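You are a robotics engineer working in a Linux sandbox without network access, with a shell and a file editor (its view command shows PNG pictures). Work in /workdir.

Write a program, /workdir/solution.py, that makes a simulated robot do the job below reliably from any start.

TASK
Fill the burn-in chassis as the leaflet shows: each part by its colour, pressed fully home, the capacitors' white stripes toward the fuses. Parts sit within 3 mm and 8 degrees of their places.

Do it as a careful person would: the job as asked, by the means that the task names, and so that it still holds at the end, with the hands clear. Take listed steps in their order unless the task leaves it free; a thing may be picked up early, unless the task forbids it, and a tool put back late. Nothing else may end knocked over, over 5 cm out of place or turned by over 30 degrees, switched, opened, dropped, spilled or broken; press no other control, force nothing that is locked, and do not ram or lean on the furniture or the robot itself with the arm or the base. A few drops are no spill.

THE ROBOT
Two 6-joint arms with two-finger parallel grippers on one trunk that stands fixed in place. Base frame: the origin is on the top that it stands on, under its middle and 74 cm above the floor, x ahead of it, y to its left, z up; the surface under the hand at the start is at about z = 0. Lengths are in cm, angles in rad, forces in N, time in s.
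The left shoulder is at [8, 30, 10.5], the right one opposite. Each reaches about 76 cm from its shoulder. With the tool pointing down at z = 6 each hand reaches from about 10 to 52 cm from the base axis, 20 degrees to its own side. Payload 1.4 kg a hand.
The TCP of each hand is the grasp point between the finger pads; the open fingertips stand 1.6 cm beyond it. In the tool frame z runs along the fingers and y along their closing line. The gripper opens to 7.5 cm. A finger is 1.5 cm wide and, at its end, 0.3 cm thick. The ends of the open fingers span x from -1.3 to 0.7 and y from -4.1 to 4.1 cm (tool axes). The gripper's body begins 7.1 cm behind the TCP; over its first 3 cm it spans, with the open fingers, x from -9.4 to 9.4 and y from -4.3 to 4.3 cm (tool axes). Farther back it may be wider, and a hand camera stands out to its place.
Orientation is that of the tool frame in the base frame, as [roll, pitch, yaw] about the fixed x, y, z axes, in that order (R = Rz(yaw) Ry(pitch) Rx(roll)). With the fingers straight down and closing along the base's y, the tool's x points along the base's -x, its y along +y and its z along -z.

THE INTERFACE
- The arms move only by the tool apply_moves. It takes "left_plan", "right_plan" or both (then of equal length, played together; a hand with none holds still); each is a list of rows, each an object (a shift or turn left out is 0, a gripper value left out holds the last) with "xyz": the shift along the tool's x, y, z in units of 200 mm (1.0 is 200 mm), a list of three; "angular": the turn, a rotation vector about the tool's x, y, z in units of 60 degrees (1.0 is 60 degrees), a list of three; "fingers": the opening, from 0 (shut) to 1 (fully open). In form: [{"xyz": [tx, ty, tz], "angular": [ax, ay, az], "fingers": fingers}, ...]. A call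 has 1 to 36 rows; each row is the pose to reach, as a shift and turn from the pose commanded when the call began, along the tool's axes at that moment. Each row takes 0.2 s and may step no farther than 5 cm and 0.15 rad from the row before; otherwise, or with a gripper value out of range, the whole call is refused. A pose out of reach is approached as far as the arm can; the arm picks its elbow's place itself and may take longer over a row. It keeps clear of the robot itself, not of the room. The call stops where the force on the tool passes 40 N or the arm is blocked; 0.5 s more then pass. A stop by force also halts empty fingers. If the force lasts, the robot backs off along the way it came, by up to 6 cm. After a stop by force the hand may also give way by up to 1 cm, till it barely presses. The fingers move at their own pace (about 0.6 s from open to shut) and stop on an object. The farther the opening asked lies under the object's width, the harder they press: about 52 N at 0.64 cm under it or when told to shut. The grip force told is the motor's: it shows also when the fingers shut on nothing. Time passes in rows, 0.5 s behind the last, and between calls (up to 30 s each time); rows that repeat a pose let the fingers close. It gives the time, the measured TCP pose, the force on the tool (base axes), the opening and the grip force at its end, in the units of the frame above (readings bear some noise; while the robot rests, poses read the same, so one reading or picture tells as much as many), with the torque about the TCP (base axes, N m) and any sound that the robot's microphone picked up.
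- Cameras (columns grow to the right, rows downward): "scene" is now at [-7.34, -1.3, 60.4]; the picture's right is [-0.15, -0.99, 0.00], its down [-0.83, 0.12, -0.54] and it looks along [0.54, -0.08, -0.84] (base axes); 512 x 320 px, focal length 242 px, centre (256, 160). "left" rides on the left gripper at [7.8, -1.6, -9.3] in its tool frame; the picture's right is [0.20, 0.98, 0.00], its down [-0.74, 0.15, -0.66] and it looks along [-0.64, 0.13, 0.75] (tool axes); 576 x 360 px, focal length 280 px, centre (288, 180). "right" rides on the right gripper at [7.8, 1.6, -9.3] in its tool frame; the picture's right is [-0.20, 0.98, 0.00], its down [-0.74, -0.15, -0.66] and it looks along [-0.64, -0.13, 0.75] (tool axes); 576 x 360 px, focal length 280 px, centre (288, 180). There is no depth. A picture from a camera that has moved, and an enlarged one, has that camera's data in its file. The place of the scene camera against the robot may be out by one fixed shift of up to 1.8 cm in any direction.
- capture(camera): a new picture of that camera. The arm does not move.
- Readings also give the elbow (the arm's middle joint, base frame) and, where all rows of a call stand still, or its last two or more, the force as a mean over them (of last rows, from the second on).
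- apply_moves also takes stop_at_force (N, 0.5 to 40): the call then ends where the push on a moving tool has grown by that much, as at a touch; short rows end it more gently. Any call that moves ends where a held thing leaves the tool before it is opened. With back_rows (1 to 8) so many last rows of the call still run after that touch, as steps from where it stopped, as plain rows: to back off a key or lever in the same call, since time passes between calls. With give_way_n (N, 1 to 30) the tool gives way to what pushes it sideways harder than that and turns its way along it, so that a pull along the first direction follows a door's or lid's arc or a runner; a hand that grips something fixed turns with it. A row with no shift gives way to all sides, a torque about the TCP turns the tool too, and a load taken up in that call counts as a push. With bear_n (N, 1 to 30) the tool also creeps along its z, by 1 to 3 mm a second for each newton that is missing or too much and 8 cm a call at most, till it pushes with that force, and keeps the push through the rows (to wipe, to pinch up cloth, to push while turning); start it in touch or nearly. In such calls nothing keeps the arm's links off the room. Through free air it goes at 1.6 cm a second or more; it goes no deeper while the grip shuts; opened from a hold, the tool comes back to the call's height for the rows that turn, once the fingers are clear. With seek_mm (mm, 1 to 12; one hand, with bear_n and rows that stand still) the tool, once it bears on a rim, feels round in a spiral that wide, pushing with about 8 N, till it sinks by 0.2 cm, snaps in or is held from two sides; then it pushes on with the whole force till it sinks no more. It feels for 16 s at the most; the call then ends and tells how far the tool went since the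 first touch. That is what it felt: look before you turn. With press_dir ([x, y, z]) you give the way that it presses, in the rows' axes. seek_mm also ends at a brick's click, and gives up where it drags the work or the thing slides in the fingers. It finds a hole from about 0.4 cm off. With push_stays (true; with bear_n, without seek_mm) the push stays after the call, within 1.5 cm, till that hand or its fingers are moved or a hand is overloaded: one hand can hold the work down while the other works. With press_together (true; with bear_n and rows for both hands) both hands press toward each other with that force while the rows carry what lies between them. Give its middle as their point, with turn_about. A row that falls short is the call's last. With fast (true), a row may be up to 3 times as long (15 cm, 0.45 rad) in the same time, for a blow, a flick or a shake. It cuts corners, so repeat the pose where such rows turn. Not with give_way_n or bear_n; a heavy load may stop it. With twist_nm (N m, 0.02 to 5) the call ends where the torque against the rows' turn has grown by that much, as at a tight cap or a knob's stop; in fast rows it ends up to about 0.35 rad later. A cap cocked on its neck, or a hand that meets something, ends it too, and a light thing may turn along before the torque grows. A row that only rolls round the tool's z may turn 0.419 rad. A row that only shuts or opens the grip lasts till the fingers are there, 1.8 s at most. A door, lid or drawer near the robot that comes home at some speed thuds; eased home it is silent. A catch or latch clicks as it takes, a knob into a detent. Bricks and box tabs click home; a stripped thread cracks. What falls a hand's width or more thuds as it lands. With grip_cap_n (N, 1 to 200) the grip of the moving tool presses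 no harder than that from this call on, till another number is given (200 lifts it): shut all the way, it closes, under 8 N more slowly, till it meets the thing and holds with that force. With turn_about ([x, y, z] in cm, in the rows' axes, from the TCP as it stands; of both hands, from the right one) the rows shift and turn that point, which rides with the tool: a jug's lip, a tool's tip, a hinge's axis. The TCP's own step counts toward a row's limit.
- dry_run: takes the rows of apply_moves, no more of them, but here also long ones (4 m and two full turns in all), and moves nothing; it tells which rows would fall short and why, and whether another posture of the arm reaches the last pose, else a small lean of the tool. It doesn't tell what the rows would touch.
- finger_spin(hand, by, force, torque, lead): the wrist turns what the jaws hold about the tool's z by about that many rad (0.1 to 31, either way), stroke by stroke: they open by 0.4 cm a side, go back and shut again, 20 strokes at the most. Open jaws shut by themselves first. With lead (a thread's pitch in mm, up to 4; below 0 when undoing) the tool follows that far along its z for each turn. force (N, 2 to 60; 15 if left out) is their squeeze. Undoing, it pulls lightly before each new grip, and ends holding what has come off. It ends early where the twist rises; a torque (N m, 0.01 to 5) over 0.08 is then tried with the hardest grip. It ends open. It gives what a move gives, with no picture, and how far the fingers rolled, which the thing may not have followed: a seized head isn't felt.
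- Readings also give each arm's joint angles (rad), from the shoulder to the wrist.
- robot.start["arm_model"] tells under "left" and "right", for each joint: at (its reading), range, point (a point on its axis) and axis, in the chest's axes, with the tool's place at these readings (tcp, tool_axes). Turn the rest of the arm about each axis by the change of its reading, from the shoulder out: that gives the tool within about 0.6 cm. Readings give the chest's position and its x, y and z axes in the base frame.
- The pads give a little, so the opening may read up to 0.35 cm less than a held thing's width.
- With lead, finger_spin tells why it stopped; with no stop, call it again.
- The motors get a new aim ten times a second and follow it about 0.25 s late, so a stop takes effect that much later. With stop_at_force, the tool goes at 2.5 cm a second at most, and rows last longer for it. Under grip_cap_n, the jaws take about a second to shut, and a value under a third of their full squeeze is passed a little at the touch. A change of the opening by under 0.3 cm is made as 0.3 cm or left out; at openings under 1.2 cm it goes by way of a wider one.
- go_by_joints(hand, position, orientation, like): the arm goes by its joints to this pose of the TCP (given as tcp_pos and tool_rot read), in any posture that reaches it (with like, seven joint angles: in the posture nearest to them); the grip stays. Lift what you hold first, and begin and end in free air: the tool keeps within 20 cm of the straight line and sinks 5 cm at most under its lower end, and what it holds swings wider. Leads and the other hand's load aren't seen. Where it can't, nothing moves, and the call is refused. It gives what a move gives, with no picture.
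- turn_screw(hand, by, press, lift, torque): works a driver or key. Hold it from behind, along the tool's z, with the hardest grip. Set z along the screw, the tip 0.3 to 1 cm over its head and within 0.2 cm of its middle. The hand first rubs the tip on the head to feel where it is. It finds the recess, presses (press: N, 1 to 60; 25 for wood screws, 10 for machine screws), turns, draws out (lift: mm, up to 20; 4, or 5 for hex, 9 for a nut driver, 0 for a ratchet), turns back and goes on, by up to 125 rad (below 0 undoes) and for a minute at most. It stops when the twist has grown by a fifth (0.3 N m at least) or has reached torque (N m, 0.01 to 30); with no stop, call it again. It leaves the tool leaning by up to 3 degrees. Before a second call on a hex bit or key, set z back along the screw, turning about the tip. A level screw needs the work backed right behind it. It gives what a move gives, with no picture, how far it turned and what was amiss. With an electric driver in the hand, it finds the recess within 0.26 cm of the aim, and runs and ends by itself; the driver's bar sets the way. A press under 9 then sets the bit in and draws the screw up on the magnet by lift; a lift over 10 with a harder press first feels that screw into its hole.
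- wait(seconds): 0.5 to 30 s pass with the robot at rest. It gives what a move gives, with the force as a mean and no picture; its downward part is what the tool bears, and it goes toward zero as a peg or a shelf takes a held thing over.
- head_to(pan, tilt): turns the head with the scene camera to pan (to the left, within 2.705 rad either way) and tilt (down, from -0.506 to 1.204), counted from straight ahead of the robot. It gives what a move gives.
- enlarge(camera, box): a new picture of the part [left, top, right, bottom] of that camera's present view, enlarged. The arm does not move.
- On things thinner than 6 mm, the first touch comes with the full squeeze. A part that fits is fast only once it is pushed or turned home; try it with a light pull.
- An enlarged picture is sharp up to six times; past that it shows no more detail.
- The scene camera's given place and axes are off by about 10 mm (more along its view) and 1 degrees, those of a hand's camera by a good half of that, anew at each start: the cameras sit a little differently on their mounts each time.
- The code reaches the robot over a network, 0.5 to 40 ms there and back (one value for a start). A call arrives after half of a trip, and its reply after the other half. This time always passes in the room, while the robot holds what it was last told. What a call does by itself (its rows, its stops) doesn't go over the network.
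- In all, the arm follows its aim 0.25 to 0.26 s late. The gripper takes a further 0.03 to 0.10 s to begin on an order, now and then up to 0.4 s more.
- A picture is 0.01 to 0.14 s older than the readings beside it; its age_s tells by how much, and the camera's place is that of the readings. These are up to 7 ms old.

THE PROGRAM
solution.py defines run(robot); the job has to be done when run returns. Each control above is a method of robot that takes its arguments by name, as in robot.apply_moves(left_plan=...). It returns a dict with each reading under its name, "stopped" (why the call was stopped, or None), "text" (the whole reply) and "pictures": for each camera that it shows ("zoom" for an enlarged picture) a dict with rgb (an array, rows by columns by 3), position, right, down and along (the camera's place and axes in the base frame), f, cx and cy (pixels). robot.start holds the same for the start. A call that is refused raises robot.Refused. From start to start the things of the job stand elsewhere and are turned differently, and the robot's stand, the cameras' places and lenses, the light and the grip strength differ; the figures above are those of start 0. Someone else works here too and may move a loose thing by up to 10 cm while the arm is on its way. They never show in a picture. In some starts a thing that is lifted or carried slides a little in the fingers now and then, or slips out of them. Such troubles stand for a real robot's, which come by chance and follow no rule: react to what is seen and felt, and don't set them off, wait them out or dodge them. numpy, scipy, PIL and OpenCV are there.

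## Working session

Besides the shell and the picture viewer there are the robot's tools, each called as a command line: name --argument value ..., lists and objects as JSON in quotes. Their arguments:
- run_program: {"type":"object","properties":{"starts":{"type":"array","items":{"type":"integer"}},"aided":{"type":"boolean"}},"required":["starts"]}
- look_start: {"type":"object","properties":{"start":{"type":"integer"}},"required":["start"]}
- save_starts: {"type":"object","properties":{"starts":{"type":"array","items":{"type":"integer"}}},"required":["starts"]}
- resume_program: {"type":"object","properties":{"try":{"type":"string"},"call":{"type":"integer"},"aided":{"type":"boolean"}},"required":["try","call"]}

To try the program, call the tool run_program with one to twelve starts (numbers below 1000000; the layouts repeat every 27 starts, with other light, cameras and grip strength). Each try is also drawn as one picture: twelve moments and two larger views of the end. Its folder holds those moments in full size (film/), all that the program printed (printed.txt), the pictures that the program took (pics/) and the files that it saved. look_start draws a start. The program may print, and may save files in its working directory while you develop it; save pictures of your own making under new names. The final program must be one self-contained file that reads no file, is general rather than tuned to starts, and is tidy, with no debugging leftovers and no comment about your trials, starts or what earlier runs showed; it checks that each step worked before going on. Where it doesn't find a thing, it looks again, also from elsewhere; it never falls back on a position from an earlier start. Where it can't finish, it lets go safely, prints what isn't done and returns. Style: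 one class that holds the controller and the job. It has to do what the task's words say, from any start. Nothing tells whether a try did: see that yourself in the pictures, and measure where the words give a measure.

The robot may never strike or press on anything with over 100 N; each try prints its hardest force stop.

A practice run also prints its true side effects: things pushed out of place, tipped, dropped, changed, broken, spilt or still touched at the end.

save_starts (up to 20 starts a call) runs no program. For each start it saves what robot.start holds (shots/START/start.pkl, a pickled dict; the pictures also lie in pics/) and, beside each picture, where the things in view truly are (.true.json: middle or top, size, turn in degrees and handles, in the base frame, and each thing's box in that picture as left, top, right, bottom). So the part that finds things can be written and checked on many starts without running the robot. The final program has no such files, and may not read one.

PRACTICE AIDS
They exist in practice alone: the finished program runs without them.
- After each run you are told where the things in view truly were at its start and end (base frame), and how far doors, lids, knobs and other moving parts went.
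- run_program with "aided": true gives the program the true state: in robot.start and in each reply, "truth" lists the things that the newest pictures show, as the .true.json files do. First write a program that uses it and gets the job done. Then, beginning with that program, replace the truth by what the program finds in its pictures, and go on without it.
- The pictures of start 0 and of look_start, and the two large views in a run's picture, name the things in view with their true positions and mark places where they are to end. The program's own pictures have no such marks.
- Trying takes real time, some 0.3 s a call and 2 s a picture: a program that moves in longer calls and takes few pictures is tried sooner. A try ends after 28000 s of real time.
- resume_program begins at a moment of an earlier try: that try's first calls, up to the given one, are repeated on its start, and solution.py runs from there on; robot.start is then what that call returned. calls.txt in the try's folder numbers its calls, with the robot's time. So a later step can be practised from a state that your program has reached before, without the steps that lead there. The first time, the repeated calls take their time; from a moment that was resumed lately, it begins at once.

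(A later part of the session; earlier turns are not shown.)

View /tmp/a.png

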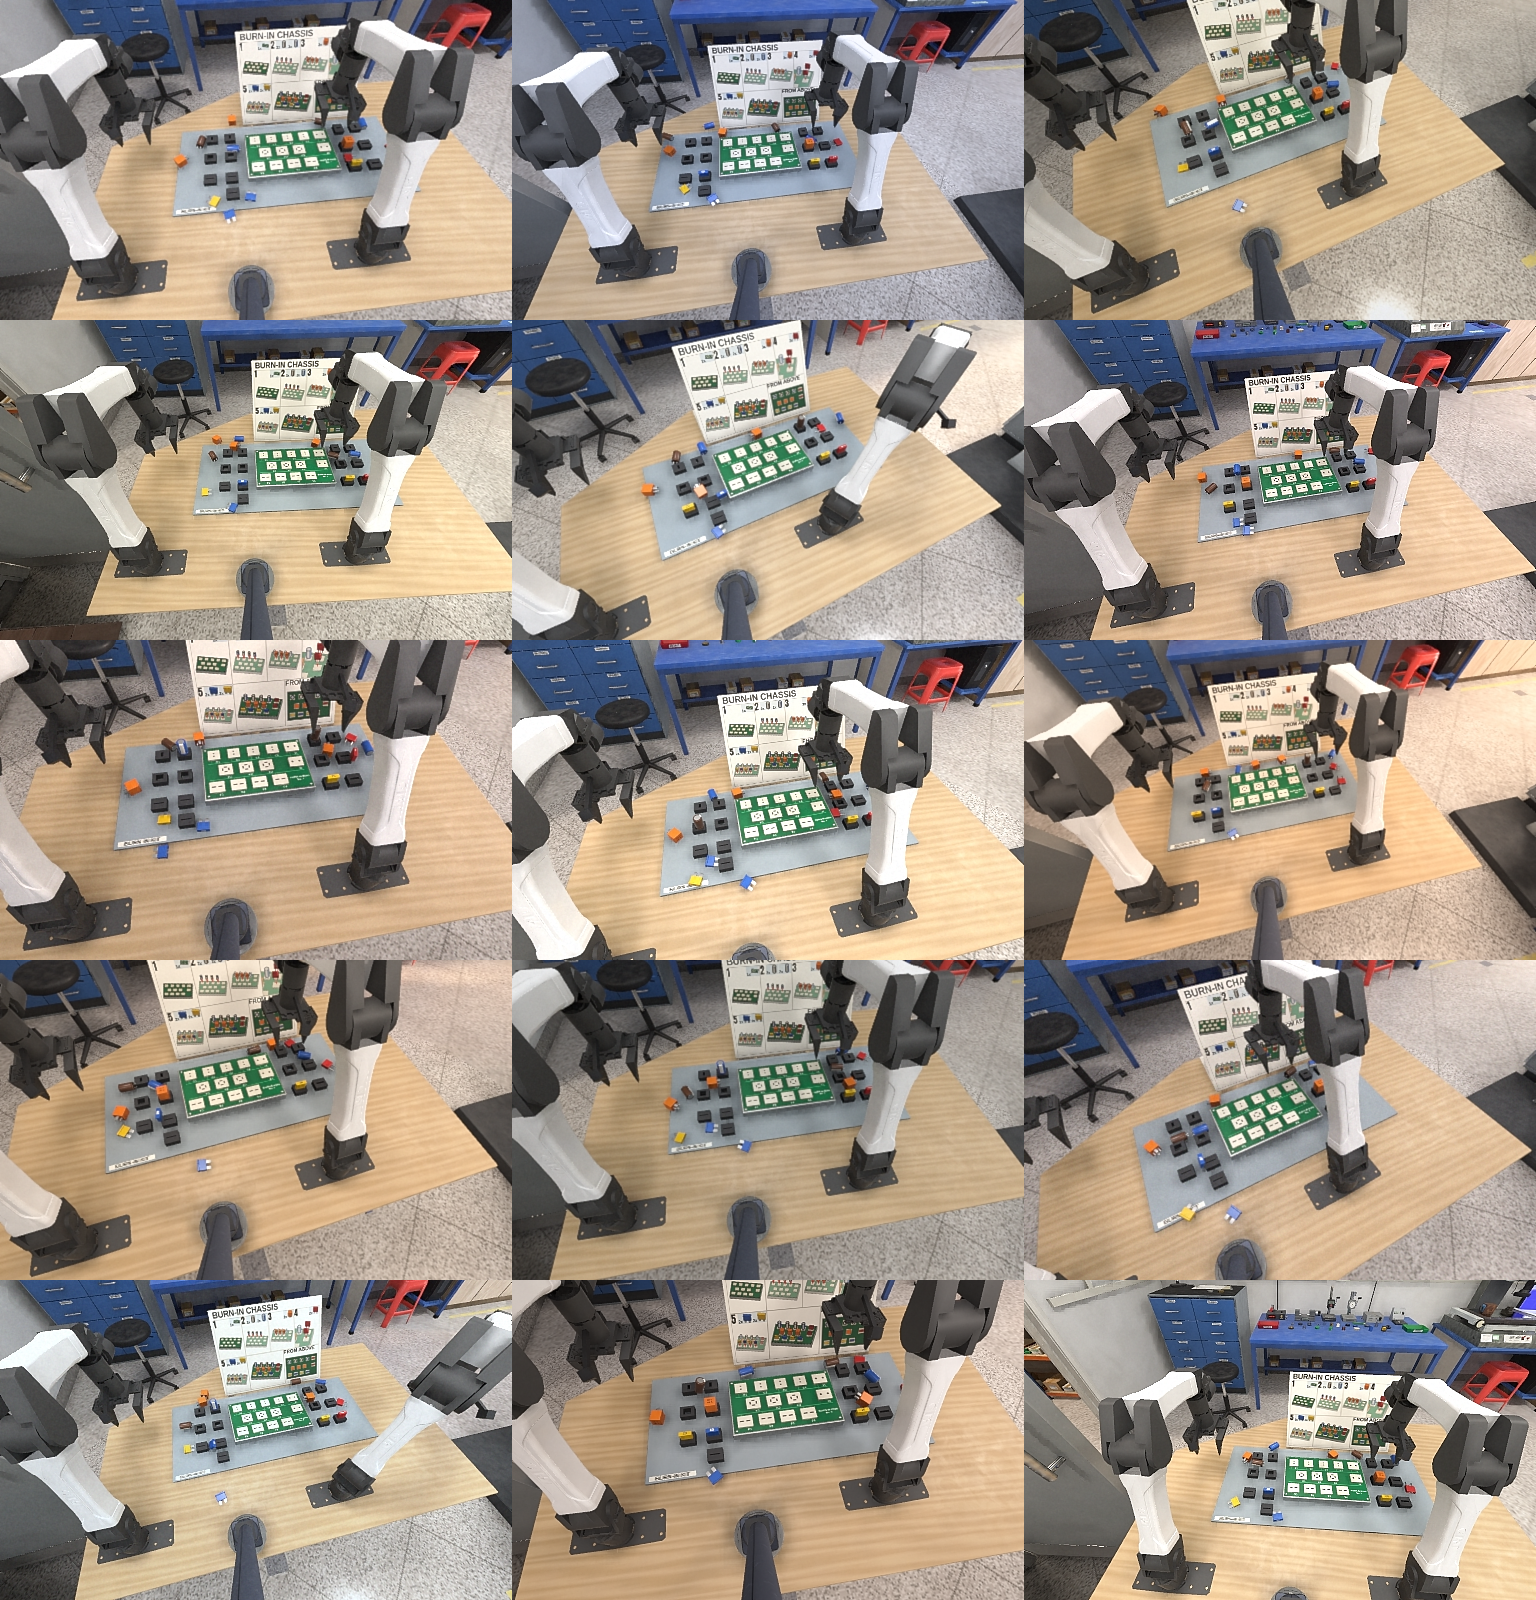

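```bash
cd /workdir; cat > solution.py <<'E'
import numpy as np, json, pickle
def run(robot):
    print(robot.start.keys())
    print(json.dumps(robot.start.get('truth'))[:6000])
    r=robot.head_to(pan=-0.24,tilt=0.7)
    print(r.keys(), r['pictures'].keys(), r['text'])
    r=robot.capture(camera='scene')
    print(r.keys(), r['pictures'].keys(), r['text'])
    for box in ([180,20,340,180],[200,130,330,220],[110,130,230,250],[290,130,410,230]):
        r=robot.enlarge(camera='scene',box=box)
        print(r['text'], {k:(v.shape if k=='rgb' else v) for k,v in r['pictures']['zoom'].items()})
    for box in ([160,20,400,200],[180,100,276,160],[0,0,576,360]):
        r=robot.enlarge(camera='right',box=box)
        print(r['text'], {k:(v.shape if k=='rgb' else v) for k,v in r['pictures']['zoom'].items()})
    print([a for a in dir(robot) if not a.startswith('_')])
E
```

```text
(no output)
```

run_program --starts '[0]' --aided true

```text
start 0: the program ran to its end; ended at 1 s after 9 calls; force stops 0; side effects: none; picture: runs/003_start0/film.png
truly, at the start (base frame, cm): blue plug-in capacitor middle [41.9, 12.6, 2.1], turned 155.0 degrees; brown plug-in capacitor middle [42.6, 25.7, 2.1], turned 135.0 degrees; brown plug-in capacitor middle [43.1, -26.2, 2.1], turned 7.0 degrees; blue plug-in capacitor middle [43.0, -36.1, 2.1], turned 147.0 degrees; orange plug-in relay middle [38.5, 13.0, 3.6], turned -90.0 degrees; orange plug-in relay middle [51.0, 20.1, 2.1], turned -89.0 degrees; orange plug-in relay middle [38.5, -25.0, 3.6], turned -90.0 degrees; red shorting link middle [53.5, -37.7, 1.2], turned 73.0 degrees; red shorting link middle [30.5, -31.5, 3.1], turned -90.0 degrees; yellow blade fuse middle [30.5, -25.0, 3.1], turned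 -90.0 degrees; blue blade fuse middle [32.0, 9.8, 2.0], turned -179.0 degrees; yellow blade fuse middle [31.3, 26.7, 1.3], turned -123.0 degrees; blue blade fuse middle [26.9, 21.0, 1.3], turned 152.0 degrees; burn-in chassis middle [37.5, -6.0, 2.5], turned -90.0 degrees; burn-in kit board middle [36.5, -6.0, 1.3], turned -90.0 degrees; burn-in leaflet middle [63.5, -13.0, 13.3], turned -90.0 degrees
truly, at the end (base frame, cm): blue plug-in capacitor middle [41.9, 12.6, 2.1], turned 155.0 degrees; brown plug-in capacitor middle [42.6, 25.7, 2.1], turned 135.0 degrees; brown plug-in capacitor middle [43.1, -26.2, 2.1], turned 7.0 degrees; blue plug-in capacitor middle [43.0, -36.1, 2.1], turned 147.0 degrees; orange plug-in relay middle [38.5, 13.0, 3.6], turned -90.0 degrees; orange plug-in relay middle [51.0, 20.1, 2.1], turned -89.0 degrees; orange plug-in relay middle [38.5, -25.0, 3.6], turned -90.0 degrees; red shorting link middle [53.5, -37.7, 1.2], turned 73.0 degrees; red shorting link middle [30.5, -31.5, 3.1], turned -90.0 degrees; yellow blade fuse middle [30.5, -25.0, 3.1], turned -90.0 degrees; blue blade fuse middle [32.0, 9.8, 2.0], turned -179.0 degrees; yellow blade fuse middle [31.3, 26.7, 1.3], turned -123.0 degrees; blue blade fuse middle [26.9, 21.0, 1.3], turned 152.0 degrees; burn-in chassis middle [37.5, -6.0, 2.5], turned -90.0 degrees; burn-in kit board middle [36.5, -6.0, 1.3], turned -90.0 degrees; burn-in leaflet middle [63.5, -13.0, 13.3], turned -90.0 degrees
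orque: [0.0, 0.0, -0.01]
right_width: 7.5
right_grasp_force: 0.0
right_joint angles: [0.01, 0.452, 0.0, 1.283, 1.426, 1.562, 0.012]
right_elbow: [19.48, -29.9, 34.2]
chest position: [-0.02, 0.01, 10.49]
chest axes: [[1.0, 0.0, 0.0], [0.0, 1.0, 0.0], [0.0, 0.0, 1.0]]
head pan, tilt: [-0.241, 0.702]
dict_keys(['stopped', 'text', 'taken', 'truth', 'pictures']) dict_keys(['scene']) taken
2.00 times; it has an f, cx and cy of its own {'position': array([-5.3 , -2.64, 63.37]), 'right': array([-0.2392, -0.971 ,  0.    ]), 'down': array([-0.6263,  0.1543, -0.7642]), 'along': array([ 0.742 , -0.1828, -0.645 ]), 'f': 484.3, 'cx': 248.0, 'cy': 280.0, 'age_s': 0.089, 'rgb': (320, 512, 3)}
3.56 times; it has an f, cx and cy of its own {'position': array([-5.3 , -2.64, 63.37]), 'right': array([-0.2392, -0.971 ,  0.    ]), 'down': array([-0.6262,  0.1543, -0.7642]), 'along': array([ 0.742 , -0.1828, -0.645 ]), 'f': 860.9, 'cx': 224.0, 'cy': 106.7, 'age_s': 0.099, 'rgb': (320, 512, 3)}
2.67 times; it has an f, cx and cy of its own {'position': array([-5.3 , -2.64, 63.38]), 'right': array([-0.2392, -0.971 ,  0.    ]), 'down': array([-0.6262,  0.1543, -0.7642]), 'along': array([ 0.742 , -0.1828, -0.6449]), 'f': 645.7, 'cx': 485.3, 'cy': 80.0, 'age_s': 0.086, 'rgb': (320, 512, 3)}
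3.20 times; it has an f, cx and cy of its own {'position': array([-5.3 , -2.64, 63.38]), 'right': array([-0.2392, -0.971 ,  0.    ]), 'down': array([-0.6262,  0.1543, -0.7642]), 'along': array([ 0.742 , -0.1828, -0.6449]), 'f': 774.8, 'cx': -44.8, 'cy': 96.0, 'age_s': 0.086, 'rgb': (320, 512, 3)}
2.00 times; it has an f, cx and cy of its own {'position': array([ 32.28, -27.91,  21.7 ]), 'right': array([0.2054, 0.9787, 0.0044]), 'down': array([ 0.7515, -0.1606,  0.6398]), 'along': array([ 0.6269, -0.1281, -0.7685]), 'f': 560.0, 'cx': 304.0, 'cy': 320.0, 'age_s': 0.099, 'rgb': (360, 576, 3)}
6.00 times; it has an f, cx and cy of its own {'position': array([ 32.28, -27.91,  21.7 ]), 'right': array([0.2054, 0.9787, 0.0044]), 'down': array([ 0.7515, -0.1606,  0.6398]), 'along': array([ 0.6269, -0.1281, -0.7685]), 'f': 1679.9, 'cx': 648.0, 'cy': 480.0, 'age_s': 0.086, 'rgb': (360, 576, 3)}
1.00 times; it has an f, cx and cy of its own {'position': array([ 32.28, -27.91,  21.7 ]), 'right': array([0.2054, 0.9787, 0.0044]), 'down': array([ 0.7515, -0.1606,  0.6398]), 'along': array([ 0.6269, -0.1281, -0.7685]), 'f': 280.0, 'cx': 288.0, 'cy': 180.0, 'age_s': 0.096, 'rgb': (360, 576, 3)}
['Refused', 'start']
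```

look_start --start 3

```text
time_s: 0.0
left_tcp_pos: [39.74, 29.45, 11.94]
left_tool_rot: [-3.128, -0.014, -3.136]
left_wrist_force: [-0.1, 0.3, 0.0]
left_ft_torque: [-0.02, -0.01, -0.03]
left_width: 7.5
left_grasp_force: 0.1
left_joint angles: [0.009, 0.442, 0.0, 1.309, 1.403, 1.557, 0.014]
left_elbow: [19.3, 29.9, 34.41]
right_tcp_pos: [39.82, -29.53, 12.19]
right_tool_rot: [3.133, -0.019, -3.133]
right_wrist_force: [-0.4, 0.3, -0.3]
right_ft_torque: [0.02, -0.02, -0.04]
right_width: 7.5
right_grasp_force: 0.0
right_joint angles: [0.009, 0.452, 0.0, 1.285, 1.424, 1.562, 0.002]
right_elbow: [19.49, -29.89, 34.28]
chest position: [0.01, -0.0, 10.49]
chest axes: [[1.0, 0.0, 0.0], [0.0, 1.0, 0.0], [0.0, 0.0, 1.0]]
head pan, tilt: [-0.058, 0.829]
pictures: runs/004_start3/pics/000_scene.png, runs/004_start3/pics/000_right.png, runs/004_start3/pics/000_left.png
```

```bash
cd /workdir; ls -R runs/003_start0; cat runs/003_start0/calls.txt; head -c 9000 runs/003_start0/printed.txt; python3 -c "
import cv2,glob,numpy as np
fs=sorted(glob.glob('runs/003_start0/pics/*zoom*.png'))
ims=[cv2.resize(cv2.imread(f),(768,480),interpolation=cv2.INTER_CUBIC) for f in fs]
print(fs)
cv2.imwrite('/tmp/a.png',np.vstack([np.hstack(ims[0:2]),np.hstack(ims[2:4]),np.hstack(ims[4:6])]))
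"
```

```text
runs/003_start0:
calls.txt
film
film.png
pics
printed.txt
solution.py

runs/003_start0/film:
00_0s.png
01_0s.png
02_0s.png
03_1s.png
04_1s.png
05_1s.png
06_1s.png
07_1s.png
08_1s.png
09_1s.png
10_1s.png
11_1s.png

runs/003_start0/pics:
000_left.json
000_left.png
000_right.json
000_right.png
000_scene.json
000_scene.png
002_scene.json
002_scene.png
003_zoom.json
003_zoom.png
004_zoom.json
004_zoom.png
005_zoom.json
005_zoom.png
006_zoom.json
006_zoom.png
007_zoom.json
007_zoom.png
008_zoom.json
008_zoom.png
009_zoom.json
009_zoom.png
1 1.2 s head_to
2 1.2 s capture
3 1.2 s enlarge
4 1.3 s enlarge
5 1.3 s enlarge
6 1.3 s enlarge
7 1.3 s enlarge
8 1.3 s enlarge
9 1.3 s enlarge
dict_keys(['stopped', 'text', 'time_s', 'left_tcp_pos', 'left_tool_rot', 'left_wrist_force', 'left_ft_torque', 'left_width', 'left_grasp_force', 'left_joint angles', 'left_elbow', 'right_tcp_pos', 'right_tool_rot', 'right_wrist_force', 'right_ft_torque', 'right_width', 'right_grasp_force', 'right_joint angles', 'right_elbow', 'chest position', 'chest axes', 'head pan, tilt', 'truth', 'pictures', 'arm_model'])
[{"name": "blue plug-in capacitor", "centre": [41.9, 12.6, 2.1], "size": [2.5, 2.5, 4.8], "yaw": 155.0, "tilt": 90, "foot_top_z": [0.3, 3.8]}, {"name": "brown plug-in capacitor", "centre": [42.6, 25.7, 2.1], "size": [2.5, 2.5, 4.8], "yaw": 135.0, "tilt": 90, "foot_top_z": [0.6, 3.5]}, {"name": "brown plug-in capacitor", "centre": [43.1, -26.2, 2.1], "size": [2.5, 2.5, 4.8], "yaw": 7.0, "tilt": 90, "foot_top_z": [0.7, 3.4]}, {"name": "blue plug-in capacitor", "centre": [43.0, -36.1, 2.1], "size": [2.5, 2.5, 4.8], "yaw": 147.0, "tilt": 90, "foot_top_z": [0.4, 3.7]}, {"name": "orange plug-in relay", "centre": [38.5, 13.0, 3.6], "size": [2.8, 2.6, 4.1], "yaw": -90.0, "tilt": 0, "foot_top_z":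 [1.5, 5.6]}, {"name": "orange plug-in relay", "centre": [51.0, 20.1, 2.1], "size": [2.8, 2.6, 4.1], "yaw": -89.0, "tilt": 90, "foot_top_z": [0.8, 3.4]}, {"name": "orange plug-in relay", "centre": [38.5, -25.0, 3.6], "size": [2.8, 2.6, 4.1], "yaw": -90.0, "tilt": 0, "foot_top_z": [1.5, 5.6]}, {"name": "red shorting link", "centre": [53.5, -37.7, 1.2], "size": [3.1, 1.2, 4.2], "yaw": 73.0, "tilt": 109, "foot_top_z": [0.0, 2.5]}, {"name": "red shorting link", "centre": [30.5, -31.5, 3.1], "size": [3.1, 1.2, 4.2], "yaw": -90.0, "tilt": 0, "foot_top_z": [1.0, 5.2]}, {"name": "yellow blade fuse", "centre": [30.5, -25.0, 3.1], "size": [3.1, 1.1, 3.4], "yaw": -90.0, "tilt": 0, "foot_top_z": [1.4, 4.8]}, {"name": "blue blade fuse", "centre": [32.0, 9.8, 2.0], "size": [3.1, 1.1, 3.4], "yaw": -179.0, "tilt": 47, "foot_top_z": [0.4, 3.5]}, {"name": "yellow blade fuse", "centre": [31.3, 26.7, 1.3], "size": [3.1, 1.1, 3.4], "yaw": -123.0, "tilt": 87, "foot_top_z": [0.6, 1.9]}, {"name": "blue blade fuse", "centre": [26.9, 21.0, 1.3], "size": [3.1, 1.1, 3.4], "yaw": 152.0, "tilt": 87, "foot_top_z": [0.6, 1.9]}, {"name": "burn-in chassis", "centre": [37.5, -6.0, 2.5], "size": [28.4, 17.4, 3.4], "yaw": -90.0, "tilt": 0, "foot_top_z": [0.8, 4.2]}, {"name": "burn-in kit board", "centre": [36.5, -6.0, 1.3], "size": [72.0, 32.0, 2.6], "yaw": -90.0, "tilt": 0, "foot_top_z": [0.0, 2.6]}, {"name": "burn-in leaflet", "centre": [63.5, -13.0, 13.3], "size": [42.0, 19.3, 26.5], "yaw": -90.0, "tilt": 0, "foot_top_z": [0.0, 26.5]}]
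dict_keys(['stopped', 'text', 'time_s', 'left_tcp_pos', 'left_tool_rot', 'left_wrist_force', 'left_ft_torque', 'left_width', 'left_grasp_force', 'left_joint angles', 'left_elbow', 'right_tcp_pos', 'right_tool_rot', 'right_wrist_force', 'right_ft_torque', 'right_width', 'right_grasp_force', 'right_joint angles', 'right_elbow', 'chest position', 'chest axes', 'head pan, tilt', 'truth', 'pictures']) dict_keys([]) time_s: 1.2
left_tcp_pos: [39.87, 29.46, 11.37]
left_tool_rot: [-3.131, -0.009, -3.134]
left_wrist_force: [-0.8, -0.2, 0.1]
left_ft_torque: [-0.01, -0.01, -0.02]
left_width: 7.5
left_grasp_force: 0.0
left_joint angles: [0.009, 0.442, 0.0, 1.33, 1.379, 1.56, 0.016]
left_elbow: [19.3, 29.9, 34.41]
right_tcp_pos: [39.82, -29.46, 12.2]
right_tool_rot: [3.133, -0.021, 3.14]
right_wrist_force: [1.2, 0.2, -0.2]
right_ft_torque: [0.0, 0.0, -0.01]
right_width: 7.5
right_grasp_force: 0.0
right_joint angles: [0.01, 0.452, 0.0, 1.283, 1.426, 1.562, 0.012]
right_elbow: [19.48, -29.9, 34.2]
chest position: [-0.02, 0.01, 10.49]
chest axes: [[1.0, 0.0, 0.0], [0.0, 1.0, 0.0], [0.0, 0.0, 1.0]]
head pan, tilt: [-0.241, 0.702]
dict_keys(['stopped', 'text', 'taken', 'truth', 'pictures']) dict_keys(['scene']) taken
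2.00 times; it has an f, cx and cy of its own {'position': array([-5.3 , -2.64, 63.37]), 'right': array([-0.2392, -0.971 ,  0.    ]), 'down': array([-0.6263,  0.1543, -0.7642]), 'along': array([ 0.742 , -0.1828, -0.645 ]), 'f': 484.3, 'cx': 248.0, 'cy': 280.0, 'age_s': 0.089, 'rgb': (320, 512, 3)}
3.56 times; it has an f, cx and cy of its own {'position': array([-5.3 , -2.64, 63.37]), 'right': array([-0.2392, -0.971 ,  0.    ]), 'down': array([-0.6262,  0.1543, -0.7642]), 'along': array([ 0.742 , -0.1828, -0.645 ]), 'f': 860.9, 'cx': 224.0, 'cy': 106.7, 'age_s': 0.099, 'rgb': (320, 512, 3)}
2.67 times; it has an f, cx and cy of its own {'position': array([-5.3 , -2.64, 63.38]), 'right': array([-0.2392, -0.971 ,  0.    ]), 'down': array([-0.6262,  0.1543, -0.7642]), 'along': array([ 0.742 , -0.1828, -0.6449]), 'f': 645.7, 'cx': 485.3, 'cy': 80.0, 'age_s': 0.086, 'rgb': (320, 512, 3)}
3.20 times; it has an f, cx and cy of its own {'position': array([-5.3 , -2.64, 63.38]), 'right': array([-0.2392, -0.971 ,  0.    ]), 'down': array([-0.6262,  0.1543, -0.7642]), 'along': array([ 0.742 , -0.1828, -0.6449]), 'f': 774.8, 'cx': -44.8, 'cy': 96.0, 'age_s': 0.086, 'rgb': (320, 512, 3)}
2.00 times; it has an f, cx and cy of its own {'position': array([ 32.28, -27.91,  21.7 ]), 'right': array([0.2054, 0.9787, 0.0044]), 'down': array([ 0.7515, -0.1606,  0.6398]), 'along': array([ 0.6269, -0.1281, -0.7685]), 'f': 560.0, 'cx': 304.0, 'cy': 320.0, 'age_s': 0.099, 'rgb': (360, 576, 3)}
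6.00 times; it has an f, cx and cy of its own {'position': array([ 32.28, -27.91,  21.7 ]), 'right': array([0.2054, 0.9787, 0.0044]), 'down': array([ 0.7515, -0.1606,  0.6398]), 'along': array([ 0.6269, -0.1281, -0.7685]), 'f': 1679.9, 'cx': 648.0, 'cy': 480.0, 'age_s': 0.086, 'rgb': (360, 576, 3)}
1.00 times; it has an f, cx and cy of its own {'position': array([ 32.28, -27.91,  21.7 ]), 'right': array([0.2054, 0.9787, 0.0044]), 'down': array([ 0.7515, -0.1606,  0.6398]), 'along': array([ 0.6269, -0.1281, -0.7685]), 'f': 280.0, 'cx': 288.0, 'cy': 180.0, 'age_s': 0.096, 'rgb': (360, 576, 3)}
['Refused', 'start']
['runs/003_start0/pics/003_zoom.png', 'runs/003_start0/pics/004_zoom.png', 'runs/003_start0/pics/005_zoom.png', 'runs/003_start0/pics/006_zoom.png', 'runs/003_start0/pics/007_zoom.png', 'runs/003_start0/pics/008_zoom.png', 'runs/003_start0/pics/009_zoom.png']
```

View /tmp/a.png

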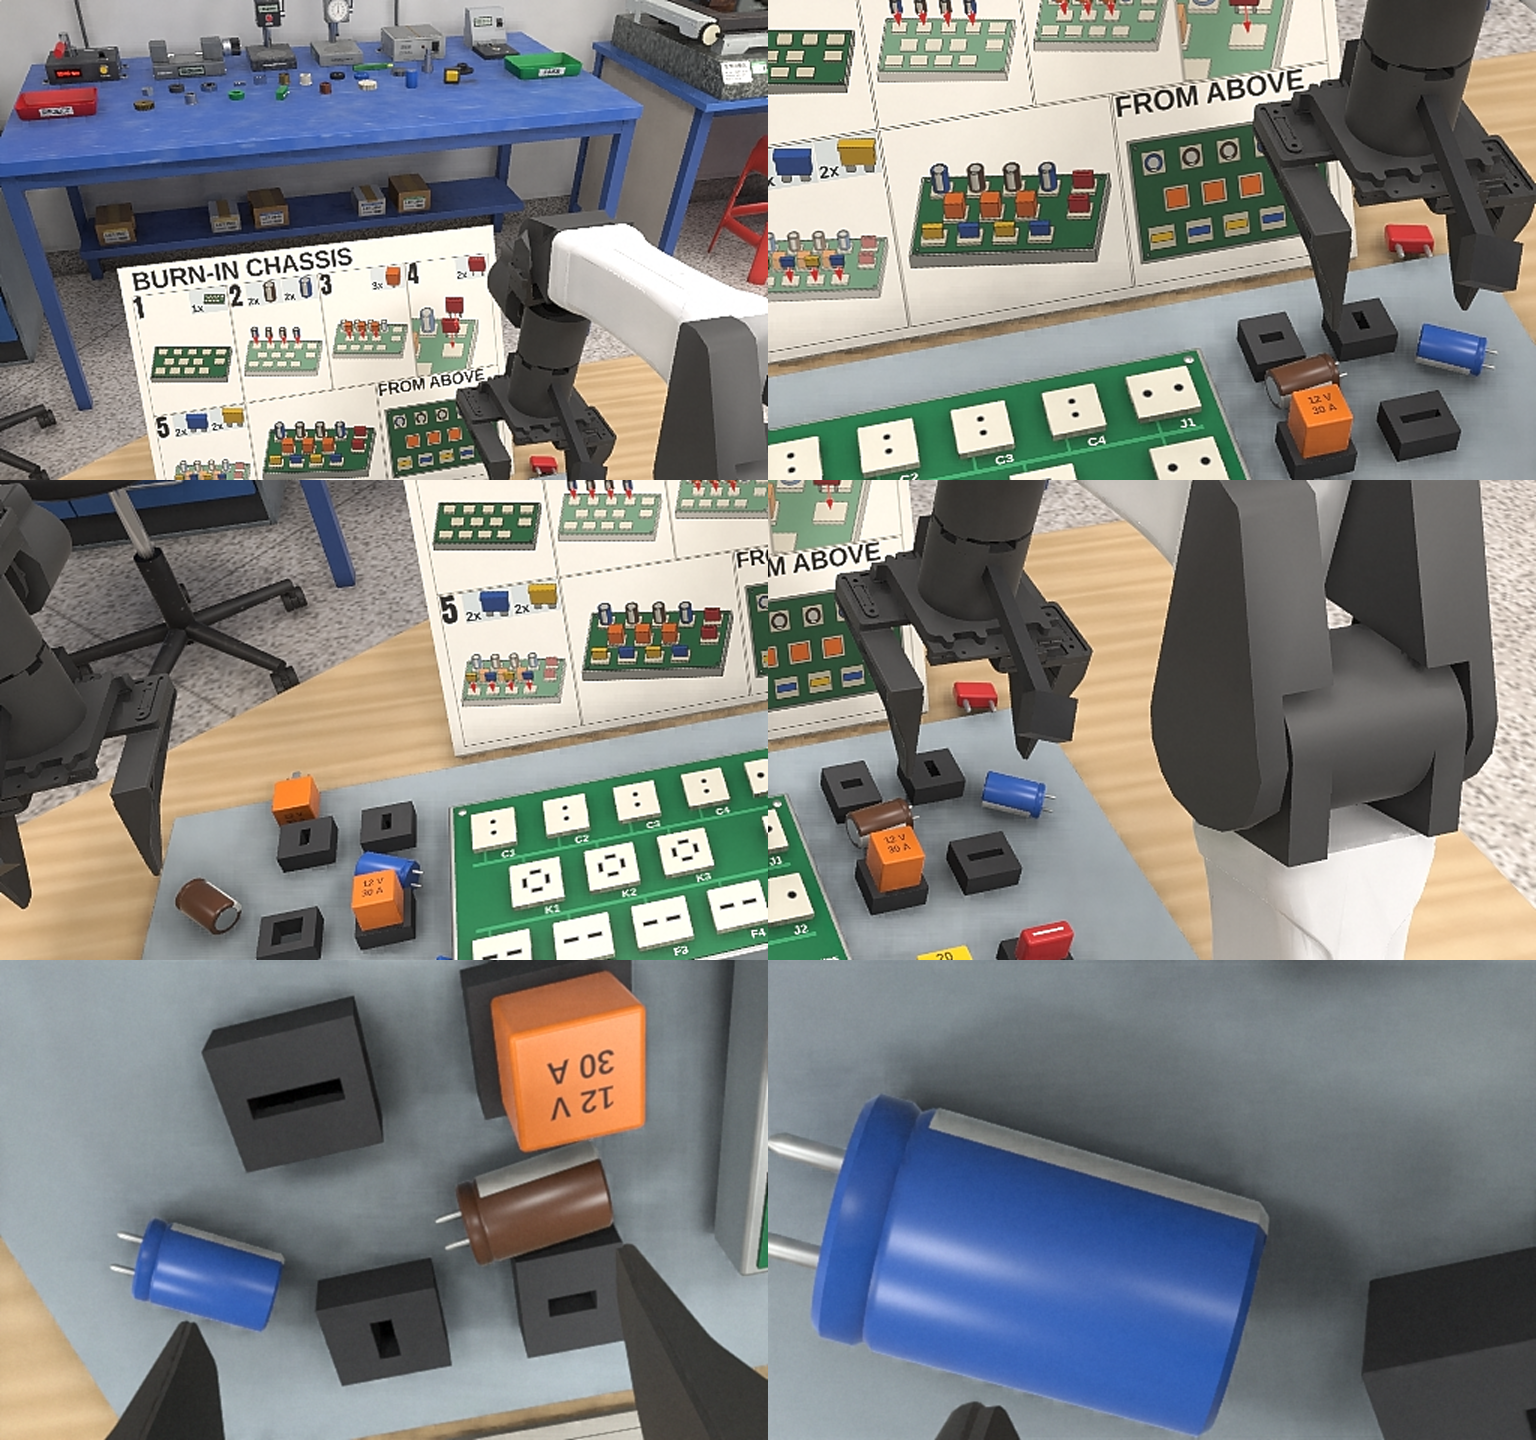

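View /workdir/runs/003_start0/film.png

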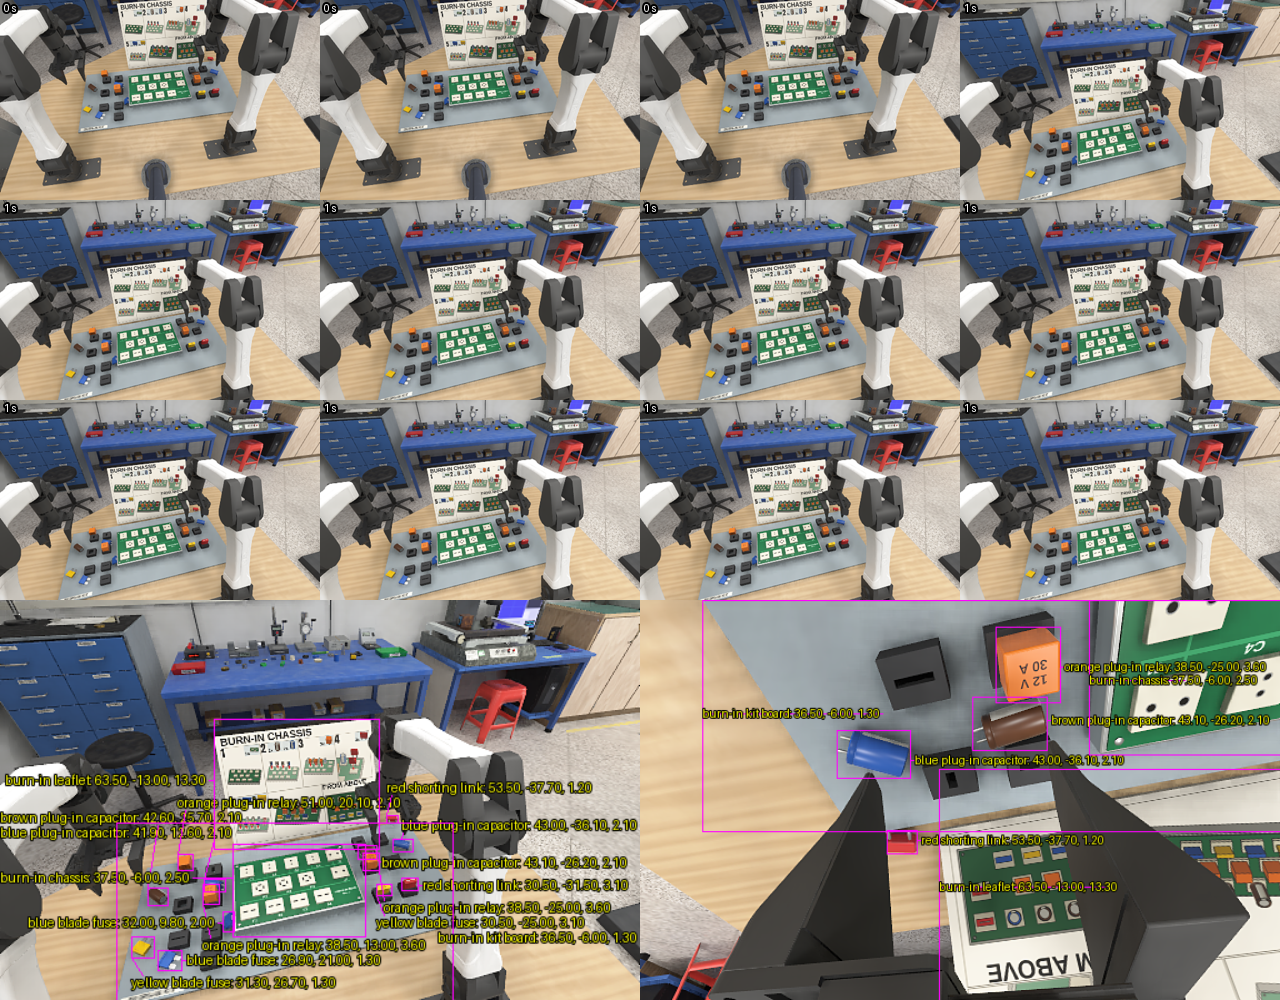

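```bash
cd /workdir; mkdir -p dev; python3 -c "import mujoco" ; python3 -c "import numba"; python3 -c "import matplotlib"; python3 -c "import sklearn"; which gcc g++ cc; python3 --version
cat > dev/kin.py <<'E'
import numpy as np, time, pickle, json
import cv2
from scipy.spatial.transform import Rotation as Rot
from scipy.optimize import least_squares
J=[0,1,3,4,5,6]
def rv(v): return cv2.Rodrigues(np.asarray(v,float))[0]
def logr(R): return Rot.from_matrix(R).as_rotvec()
def pose(R=None,p=(0,0,0)):
    T=np.eye(4)
    if R is not None: T[:3,:3]=R
    T[:3,3]=p
    return T
def inv(T): return pose(T[:3,:3].T,-T[:3,:3].T@T[:3,3])
def ortho(M):
    u,_,vt=np.linalg.svd(M); return u@vt
DOWN=np.diag([-1.,1,-1])
def down(yaw=0,pitch=0): return rv([0,0,yaw])@rv([0,-pitch,0])@DOWN
class Kin:
    def __init__(s,start,hand):
        m=start['arm_model'][hand]
        c=np.array([0,0,10.5])
        s.q0=np.array(m['at'])[J]; s.rng=np.array(m['range'])[J]
        s.pt=np.array(m['point'])[J]+c
        a=np.array(m['axis'])[J]; s.ax=a/np.linalg.norm(a,axis=1)[:,None]
        s.T0=pose(ortho(np.array(m['tool_axes']).T),np.array(m['tcp'])+c)
    def fk(s,q,jac=False):
        R=np.eye(3);p=np.zeros(3);A=[];P=[]
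        for i in range(6):
            A.append(R@s.ax[i]);P.append(R@s.pt[i]+p)
            R=R@rv(s.ax[i]*(q[i]-s.q0[i])); p=P[-1]-R@s.pt[i]
        T=pose(R,p)@s.T0
        if not jac: return T
        A=np.array(A);P=np.array(P)
        return T,np.vstack([np.cross(A,T[:3,3]-P).T,A.T]),P
    def ik(s,T,q=None):
        q=np.array(s.q0 if q is None else q,float)
        W=np.array([1,1,1,20,20,20.])
        for it in range(60):
            F,Jm,_=s.fk(q,True)
            e=np.r_[T[:3,3]-F[:3,3],logr(T[:3,:3]@F[:3,:3].T)]*W
            if e@e<1e-6: break
            Jm=Jm*W[:,None]
            d=np.linalg.solve(Jm.T@Jm+np.eye(6)*0.3,Jm.T@e)
            d*=min(1,0.4/np.abs(d).max())
            q=np.clip(q+d,s.rng[:,0],s.rng[:,1])
        return q,np.linalg.norm(e)
E
cat > /tmp/t.py <<'E'
import sys; sys.path.insert(0,'dev')
from kin import *
s=pickle.load(open('shots/0/start.pkl','rb'))
for i in (0,5,16,24):
  s2=pickle.load(open(f'shots/{i}/start.pkl','rb'))
  for h in('left','right'):
    k=Kin(s,h); T=k.fk(np.array(s2[h+'_joint angles'])[J]); print(T[:3,3].round(2),s2[h+'_tcp_pos'],Rot.from_matrix(T[:3,:3]).as_euler('xyz').round(3),s2[h+'_tool_rot'], s2[h+'_joint angles'])
k=Kin(s,'right')
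for z in (2,7,12,20):
  for pitch in (-.5,-.25,0,.25,.5):
    out=[]
    for yaw in (0,1.0,1.57,2.0):
        ok=[r for r in range(5,75) if k.ik(pose(rv([0,-pitch,0])@down(yaw),[6+r,-30,z]))[1]<.05]
        out.append((min(ok),max(ok)) if ok else None)
    print(z,pitch,out)
E
python3 /tmp/t.py
```

```text
Python 3.13.15
[39.87 29.52 11.37] [39.86, 29.49, 11.38] [-3.131 -0.01  -3.133] [-3.131, -0.01, -3.134] [0.007, 0.442, 0.0, 1.33, 1.379, 1.56, 0.016]
[ 39.81 -29.49  12.23] [39.81, -29.49, 12.2] [ 3.133 -0.02   3.139] [3.133, -0.021, 3.138] [0.009, 0.452, 0.0, 1.283, 1.426, 1.562, 0.012]
[39.75 29.53 11.33] [39.74, 29.52, 11.34] [-3.131 -0.012 -3.135] [-3.131, -0.013, -3.136] [0.007, 0.44, 0.0, 1.335, 1.379, 1.56, 0.014]
[ 39.77 -29.43  12.17] [39.8, -29.45, 12.15] [ 3.13  -0.024  3.135] [3.129, -0.023, 3.134] [0.009, 0.454, 0.0, 1.283, 1.428, 1.559, 0.016]
[39.7  29.54 11.41] [39.7, 29.51, 11.47] [-3.131 -0.014 -3.137] [-3.131, -0.014, -3.138] [0.007, 0.44, 0.0, 1.332, 1.384, 1.56, 0.012]
[ 18.68 -62.91  11.72] [18.68, -62.94, 11.75] [-3.14  -0.01   3.125] [-3.14, -0.009, 3.124] [-1.089, 0.389, 0.0, 1.391, 1.365, 1.58, -1.072]
[39.79 29.45 11.51] [39.82, 29.49, 11.48] [-3.131 -0.009 -3.135] [-3.131, -0.009, -3.135] [0.009, 0.438, 0.0, 1.33, 1.382, 1.56, 0.016]
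[ 19.16 -62.75  11.72] [19.15, -62.76, 11.75] [-3.141 -0.011  3.128] [-3.14, -0.01, 3.127] [-1.075, 0.393, 0.0, 1.386, 1.367, 1.581, -1.061]
2 -0.5 [(5, 30), (5, 31), (5, 31), (5, 32)]
2 -0.25 [(5, 38), (5, 40), (5, 42), (5, 43)]
2 0 [(5, 46), (5, 48), (5, 50), (5, 52)]
2 0.25 [(5, 52), (5, 54), (5, 57), (5, 59)]
2 0.5 [(5, 59), (5, 61), (5, 63), (5, 65)]
7 -0.5 [(5, 24), (5, 24), (5, 23), (9, 22)]
7 -0.25 [(5, 34), (5, 35), (5, 37), (7, 38)]
7 0 [(5, 43), (5, 45), (5, 47), (6, 49)]
7 0.25 [(5, 50), (5, 53), (5, 55), (7, 57)]
7 0.5 [(5, 57), (7, 59), (8, 61), (10, 63)]
12 -0.5 [None, None, None, None]
12 -0.25 [(8, 26), (11, 26), (15, 26), (20, 25)]
12 0 [(6, 39), (7, 40), (9, 43), (11, 45)]
12 0.25 [(5, 48), (6, 50), (8, 52), (10, 55)]
12 0.5 [(5, 55), (8, 57), (10, 59), (11, 61)]
20 -0.5 [None, None, None, None]
20 -0.25 [None, None, None, None]
20 0 [None, None, None, None]
20 0.25 [(13, 39), (14, 42), (16, 45), (17, 47)]
20 0.5 [(9, 49), (11, 52), (13, 54), (14, 57)]Traceback (most recent call last):
  File "<string>", line 1, in <module>
    import numba
ModuleNotFoundError: No module named 'numba'
Traceback (most recent call last):
  File "<string>", line 1, in <module>
    import matplotlib
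ModuleNotFoundError: No module named 'matplotlib'
Traceback (most recent call last):
  File "<string>", line 1, in <module>
    import sklearn
ModuleNotFoundError: No module named 'sklearn'
which: no gcc in (/usr/local/sbin:/usr/local/bin:/usr/sbin:/usr/bin:/sbin:/bin)
which: no g++ in (/usr/local/sbin:/usr/local/bin:/usr/sbin:/usr/bin:/sbin:/bin)
which: no cc in (/usr/local/sbin:/usr/local/bin:/usr/sbin:/usr/bin:/sbin:/bin)
```

```bash
cd /workdir; cat > dev/base.py <<'E'
class Bot:
    def __init__(s,robot):
        s.r=robot; s.last=robot.start; s.log=[]
        st=robot.start if 'arm_model' in robot.start else pickle.load(open('/workdir/shots/0/start.pkl','rb'))
        s.k={h:Kin(st,h) for h in('left','right')}
        s.cmd={h:s.T(h) for h in s.k}
    def T(s,h): return pose(Rot.from_euler('xyz',s.last[h+'_tool_rot']).as_matrix(),s.last[h+'_tcp_pos'])
    def q(s,h): return np.array(s.last[h+'_joint angles'])[J]
    def F(s,h): return np.array(s.last[h+'_wrist_force'])
    def note(s,kind,r,**kw):
        s.log.append(dict(kind=kind,r=r,state={k:v for k,v in s.last.items() if k not in('pictures','text','truth')},cmd={h:s.cmd[h].copy() for h in s.cmd},**kw))
    def jgo(s,h,T,like=None):
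        kw={} if like is None else dict(like=list(like))
        r=s.r.go_by_joints(hand=h,position=[float(x) for x in T[:3,3]],orientation=[float(x) for x in Rot.from_matrix(T[:3,:3]).as_euler('xyz')],**kw)
        s.last=r; s.cmd[h]=T.copy(); s.note('jgo',r,h=h); return r
    def path(s,h,Ts,fingers=None,**kw):
        Ci=inv(s.cmd[h]); rows=[]
        for i,T in enumerate(Ts):
            D=Ci@T; row=dict(xyz=(D[:3,3]/20).tolist(),angular=(logr(D[:3,:3])/(np.pi/3)).tolist())
            if fingers is not None: row['fingers']=float(fingers)
            rows.append(row)
        r=s.r.apply_moves(**{h+'_plan':rows},**kw)
        s.last=r; s.cmd[h]=Ts[-1].copy()
        if r['stopped']: print('STOP',r['stopped']); s.cmd[h]=s.T(h)
        s.note('move',r,h=h,kw=kw); return r
    def go(s,h,T,fingers=None,step=3.,hold=1,**kw):
        C=s.cmd[h]; w=logr(C[:3,:3].T@T[:3,:3]); d=T[:3,3]-C[:3,3]
        n=max(1,int(np.ceil(max(np.linalg.norm(d)/step,np.linalg.norm(w)/.13))))
        Ts=[pose(C[:3,:3]@rv(w*i/n),C[:3,3]+d*i/n) for i in range(1,n+1)]+[T]*hold
        for i in range(0,len(Ts),36):
            r=s.path(h,Ts[i:i+36],fingers,**kw)
            if r['stopped']: break
        return r
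    def grip(s,h,f,**kw): return s.path(h,[s.cmd[h]],f,**kw)
    def cap(s,c,tag=''):
        r=s.r.capture(camera=c); s.note('pic',r,cam=c,tag=tag); return r['pictures'][c]
    def zoom(s,c,box,tag=''):
        r=s.r.enlarge(camera=c,box=[float(b) for b in box]); s.note('pic',r,cam=c,tag=tag); return r['pictures']['zoom']
    def head(s,pan,tilt):
        s.last=s.r.head_to(pan=pan,tilt=tilt)
    def zat(s,c,pic,P,k,tag=''):
        d=np.array(P)-pic['position']; z=d@pic['along']
        u=pic['cx']+pic['f']*(d@pic['right'])/z; v=pic['cy']+pic['f']*(d@pic['down'])/z
        H,W=pic['rgb'].shape[:2]; w=W/k/2; hh=H/k/2
        u=np.clip(u,w,W-w); v=np.clip(v,hh,H-hh)
        return s.zoom(c,[u-w,v-hh,u+w,v+hh],tag)
    def show(s,h,tag=''):
        T=s.T(h); C=s.cmd[h]
        print(tag,h,'t',s.last['time_s'],'p',T[:3,3].round(2),'dp',(T[:3,3]-C[:3,3]).round(2),'dr',np.degrees(logr(T[:3,:3]@C[:3,:3].T)).round(1),'F',s.F(h),'w',s.last[h+'_width'],s.last[h+'_grasp_force'])
    def save(s): pickle.dump(s.log,open('log.pkl','wb'))
def run(robot):
    b=Bot(robot)
    try: job(b)
    finally: b.save()
E
cat > dev/mk.sh <<'E'
#!/bin/bash
cd /workdir; cat dev/kin.py dev/base.py "$@" > solution.py; python3 -m py_compile solution.py
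E
chmod +x dev/mk.sh
cat > dev/e1.py <<'E'
def job(b):
    t0=time.time()
    b.jgo('right',pose(down(0,.2),[30,-32,15])); b.show('right')
    b.jgo('left',pose(down(0,0),[22,14,12])); b.show('left')
    b.head(.45,1.0)
    sc=b.cap('scene')
    b.zat('scene',sc,[23,14,19],2.5)
    # right hand looks at the left one
    R=rv([0,0,1.57])@down(0,0.75)
    b.jgo('right',pose(R,[22,-8,14])); b.show('right')
    p=b.cap('right')
    b.zat('right',p,[23,14,18],1.6)
    b.zat('right',p,[22,14,13],4)
    b.go('left',pose(down(-1.57,0),[22,14,12])); b.show('left')
    b.zat('right',p,[22,14,18],1.6)
    b.zat('right',p,[22,14,13],4)
    b.grip('left',0); b.show('left')
    b.zat('right',p,[22,14,13],4)
    b.zat('scene',sc,[23,14,19],2.5)
    b.cap('left')
    b.grip('left',.35); b.show('left')
    b.cap('left')
    print('real',time.time()-t0)
E
dev/mk.sh dev/e1.py
```

```text
(no output)
```

run_program --starts '[0]'

```text
start 0: the program ran to its end; ended at 10 s after 18 calls; force stops 0; side effects: none; picture: runs/005_start0/film.png
truly, at the start (base frame, cm): blue plug-in capacitor middle [41.9, 12.6, 2.1], turned 155.0 degrees; brown plug-in capacitor middle [42.6, 25.7, 2.1], turned 135.0 degrees; brown plug-in capacitor middle [43.1, -26.2, 2.1], turned 7.0 degrees; blue plug-in capacitor middle [43.0, -36.1, 2.1], turned 147.0 degrees; orange plug-in relay middle [38.5, 13.0, 3.6], turned -90.0 degrees; orange plug-in relay middle [51.0, 20.1, 2.1], turned -89.0 degrees; orange plug-in relay middle [38.5, -25.0, 3.6], turned -90.0 degrees; red shorting link middle [53.5, -37.7, 1.2], turned 73.0 degrees; red shorting link middle [30.5, -31.5, 3.1], turned -90.0 degrees; yellow blade fuse middle [30.5, -25.0, 3.1], turned -90.0 degrees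; blue blade fuse middle [32.0, 9.8, 2.0], turned -179.0 degrees; yellow blade fuse middle [31.3, 26.7, 1.3], turned -123.0 degrees; blue blade fuse middle [26.9, 21.0, 1.3], turned 152.0 degrees; burn-in chassis middle [37.5, -6.0, 2.5], turned -90.0 degrees; burn-in kit board middle [36.5, -6.0, 1.3], turned -90.0 degrees; burn-in leaflet middle [63.5, -13.0, 13.3], turned -90.0 degrees
truly, at the end (base frame, cm): blue plug-in capacitor middle [41.9, 12.6, 2.1], turned 155.0 degrees; brown plug-in capacitor middle [42.6, 25.7, 2.1], turned 135.0 degrees; orange plug-in relay middle [38.5, 13.0, 3.6], turned -90.0 degrees; orange plug-in relay middle [51.0, 20.1, 2.1], turned -89.0 degrees; red shorting link middle [30.5, -31.5, 3.1], turned -90.0 degrees; yellow blade fuse middle [30.5, -25.0, 3.1], turned -90.0 degrees; blue blade fuse middle [32.0, 9.8, 2.0], turned -179.0 degrees; yellow blade fuse middle [31.3, 26.7, 1.3], turned -123.0 degrees; blue blade fuse middle [26.9, 21.0, 1.3], turned 152.0 degrees; burn-in chassis middle [37.5, -6.0, 2.5], turned -90.0 degrees; burn-in kit board middle [36.5, -6.0, 1.3], turned -90.0 degrees; burn-in leaflet middle [63.5, -13.0, 13.3], turned -90.0 degrees
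 right t 1.1 p [ 29.51 -31.92  15.44] dp [-0.49  0.08  0.44] dr [-0.2  1.1 -0.4] F [0.7 1.4 1.8] w 7.5 0.1
 left t 2.3 p [21.8  14.19 12.27] dp [-0.2   0.19  0.27] dr [-0.1  1.2 -2.3] F [ 2.8 -0.7  2.3] w 7.5 0.1
 right t 4.9 p [21.95 -8.64 13.78] dp [-0.05 -0.64 -0.22] dr [-2.2  1.9 -2.5] F [2.8 0.6 3. ] w 7.5 0.1
 left t 8.3 p [21.97 13.85 11.93] dp [-0.03 -0.15 -0.07] dr [0.4 0.9 1.2] F [ 3.  -3.6  2.6] w 7.5 0.0
 left t 9.4 p [22.   13.87 11.93] dp [ 0.   -0.13 -0.07] dr [0.4 0.9 0.8] F [ 3.4 -2.4  1.5] w 0.0 40.4
 left t 10.4 p [22.01 13.88 11.93] dp [ 0.01 -0.12 -0.07] dr [0.4 0.9 0.8] F [ 2.5 -2.9  2.2] w 2.6 0.1
real 11.027403593063354
```

```bash
cd /workdir; ls runs/005_start0 runs/005_start0/pics | head -60; cat > dev/mont.py <<'E'
import sys,cv2,numpy as np,glob
def mont(fs,cols,w,out='/tmp/a.png',labels=None):
    ims=[]
    for i,f in enumerate(fs):
        im=cv2.imread(f) if isinstance(f,str) else f
        im=cv2.resize(im,(w,w*5//8),interpolation=cv2.INTER_AREA if im.shape[1]>w else cv2.INTER_CUBIC)
        t=labels[i] if labels else (f.split('/')[-1][:-4] if isinstance(f,str) else str(i))
        cv2.putText(im,t,(3,14),0,.45,(0,0,0),3); cv2.putText(im,t,(3,14),0,.45,(0,255,255),1)
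        ims.append(im)
    while len(ims)%cols: ims.append(ims[0]*0)
    cv2.imwrite(out,np.vstack([np.hstack(ims[i:i+cols]) for i in range(0,len(ims),cols)]))
if __name__=='__main__':
    d=sys.argv[1]; cols=int(sys.argv[2]); w=int(sys.argv[3])
    fs=[f for f in sorted(glob.glob(d+'/pics/*.png')) if not f.split('/')[-1].startswith('000')]
    if len(sys.argv)>4: fs=eval('fs['+sys.argv[4]+']') if ':' in sys.argv[4] else [fs[int(i)] for i in sys.argv[4].split(',')]
    mont(fs,cols,w)
E
python3 dev/mont.py runs/005_start0 3 576
```

```text
runs/005_start0:
calls.txt
film
film.png
log.pkl
pics
printed.txt
solution.py

runs/005_start0/pics:
000_left.json
000_left.png
000_right.json
000_right.png
000_scene.json
000_scene.png
004_scene.json
004_scene.png
005_zoom.json
005_zoom.png
007_right.json
007_right.png
008_zoom.json
008_zoom.png
009_zoom.json
009_zoom.png
011_zoom.json
011_zoom.png
012_zoom.json
012_zoom.png
015_zoom.json
015_zoom.png
016_zoom.json
016_zoom.png
017_left.json
017_left.png
019_left.json
019_left.png
```

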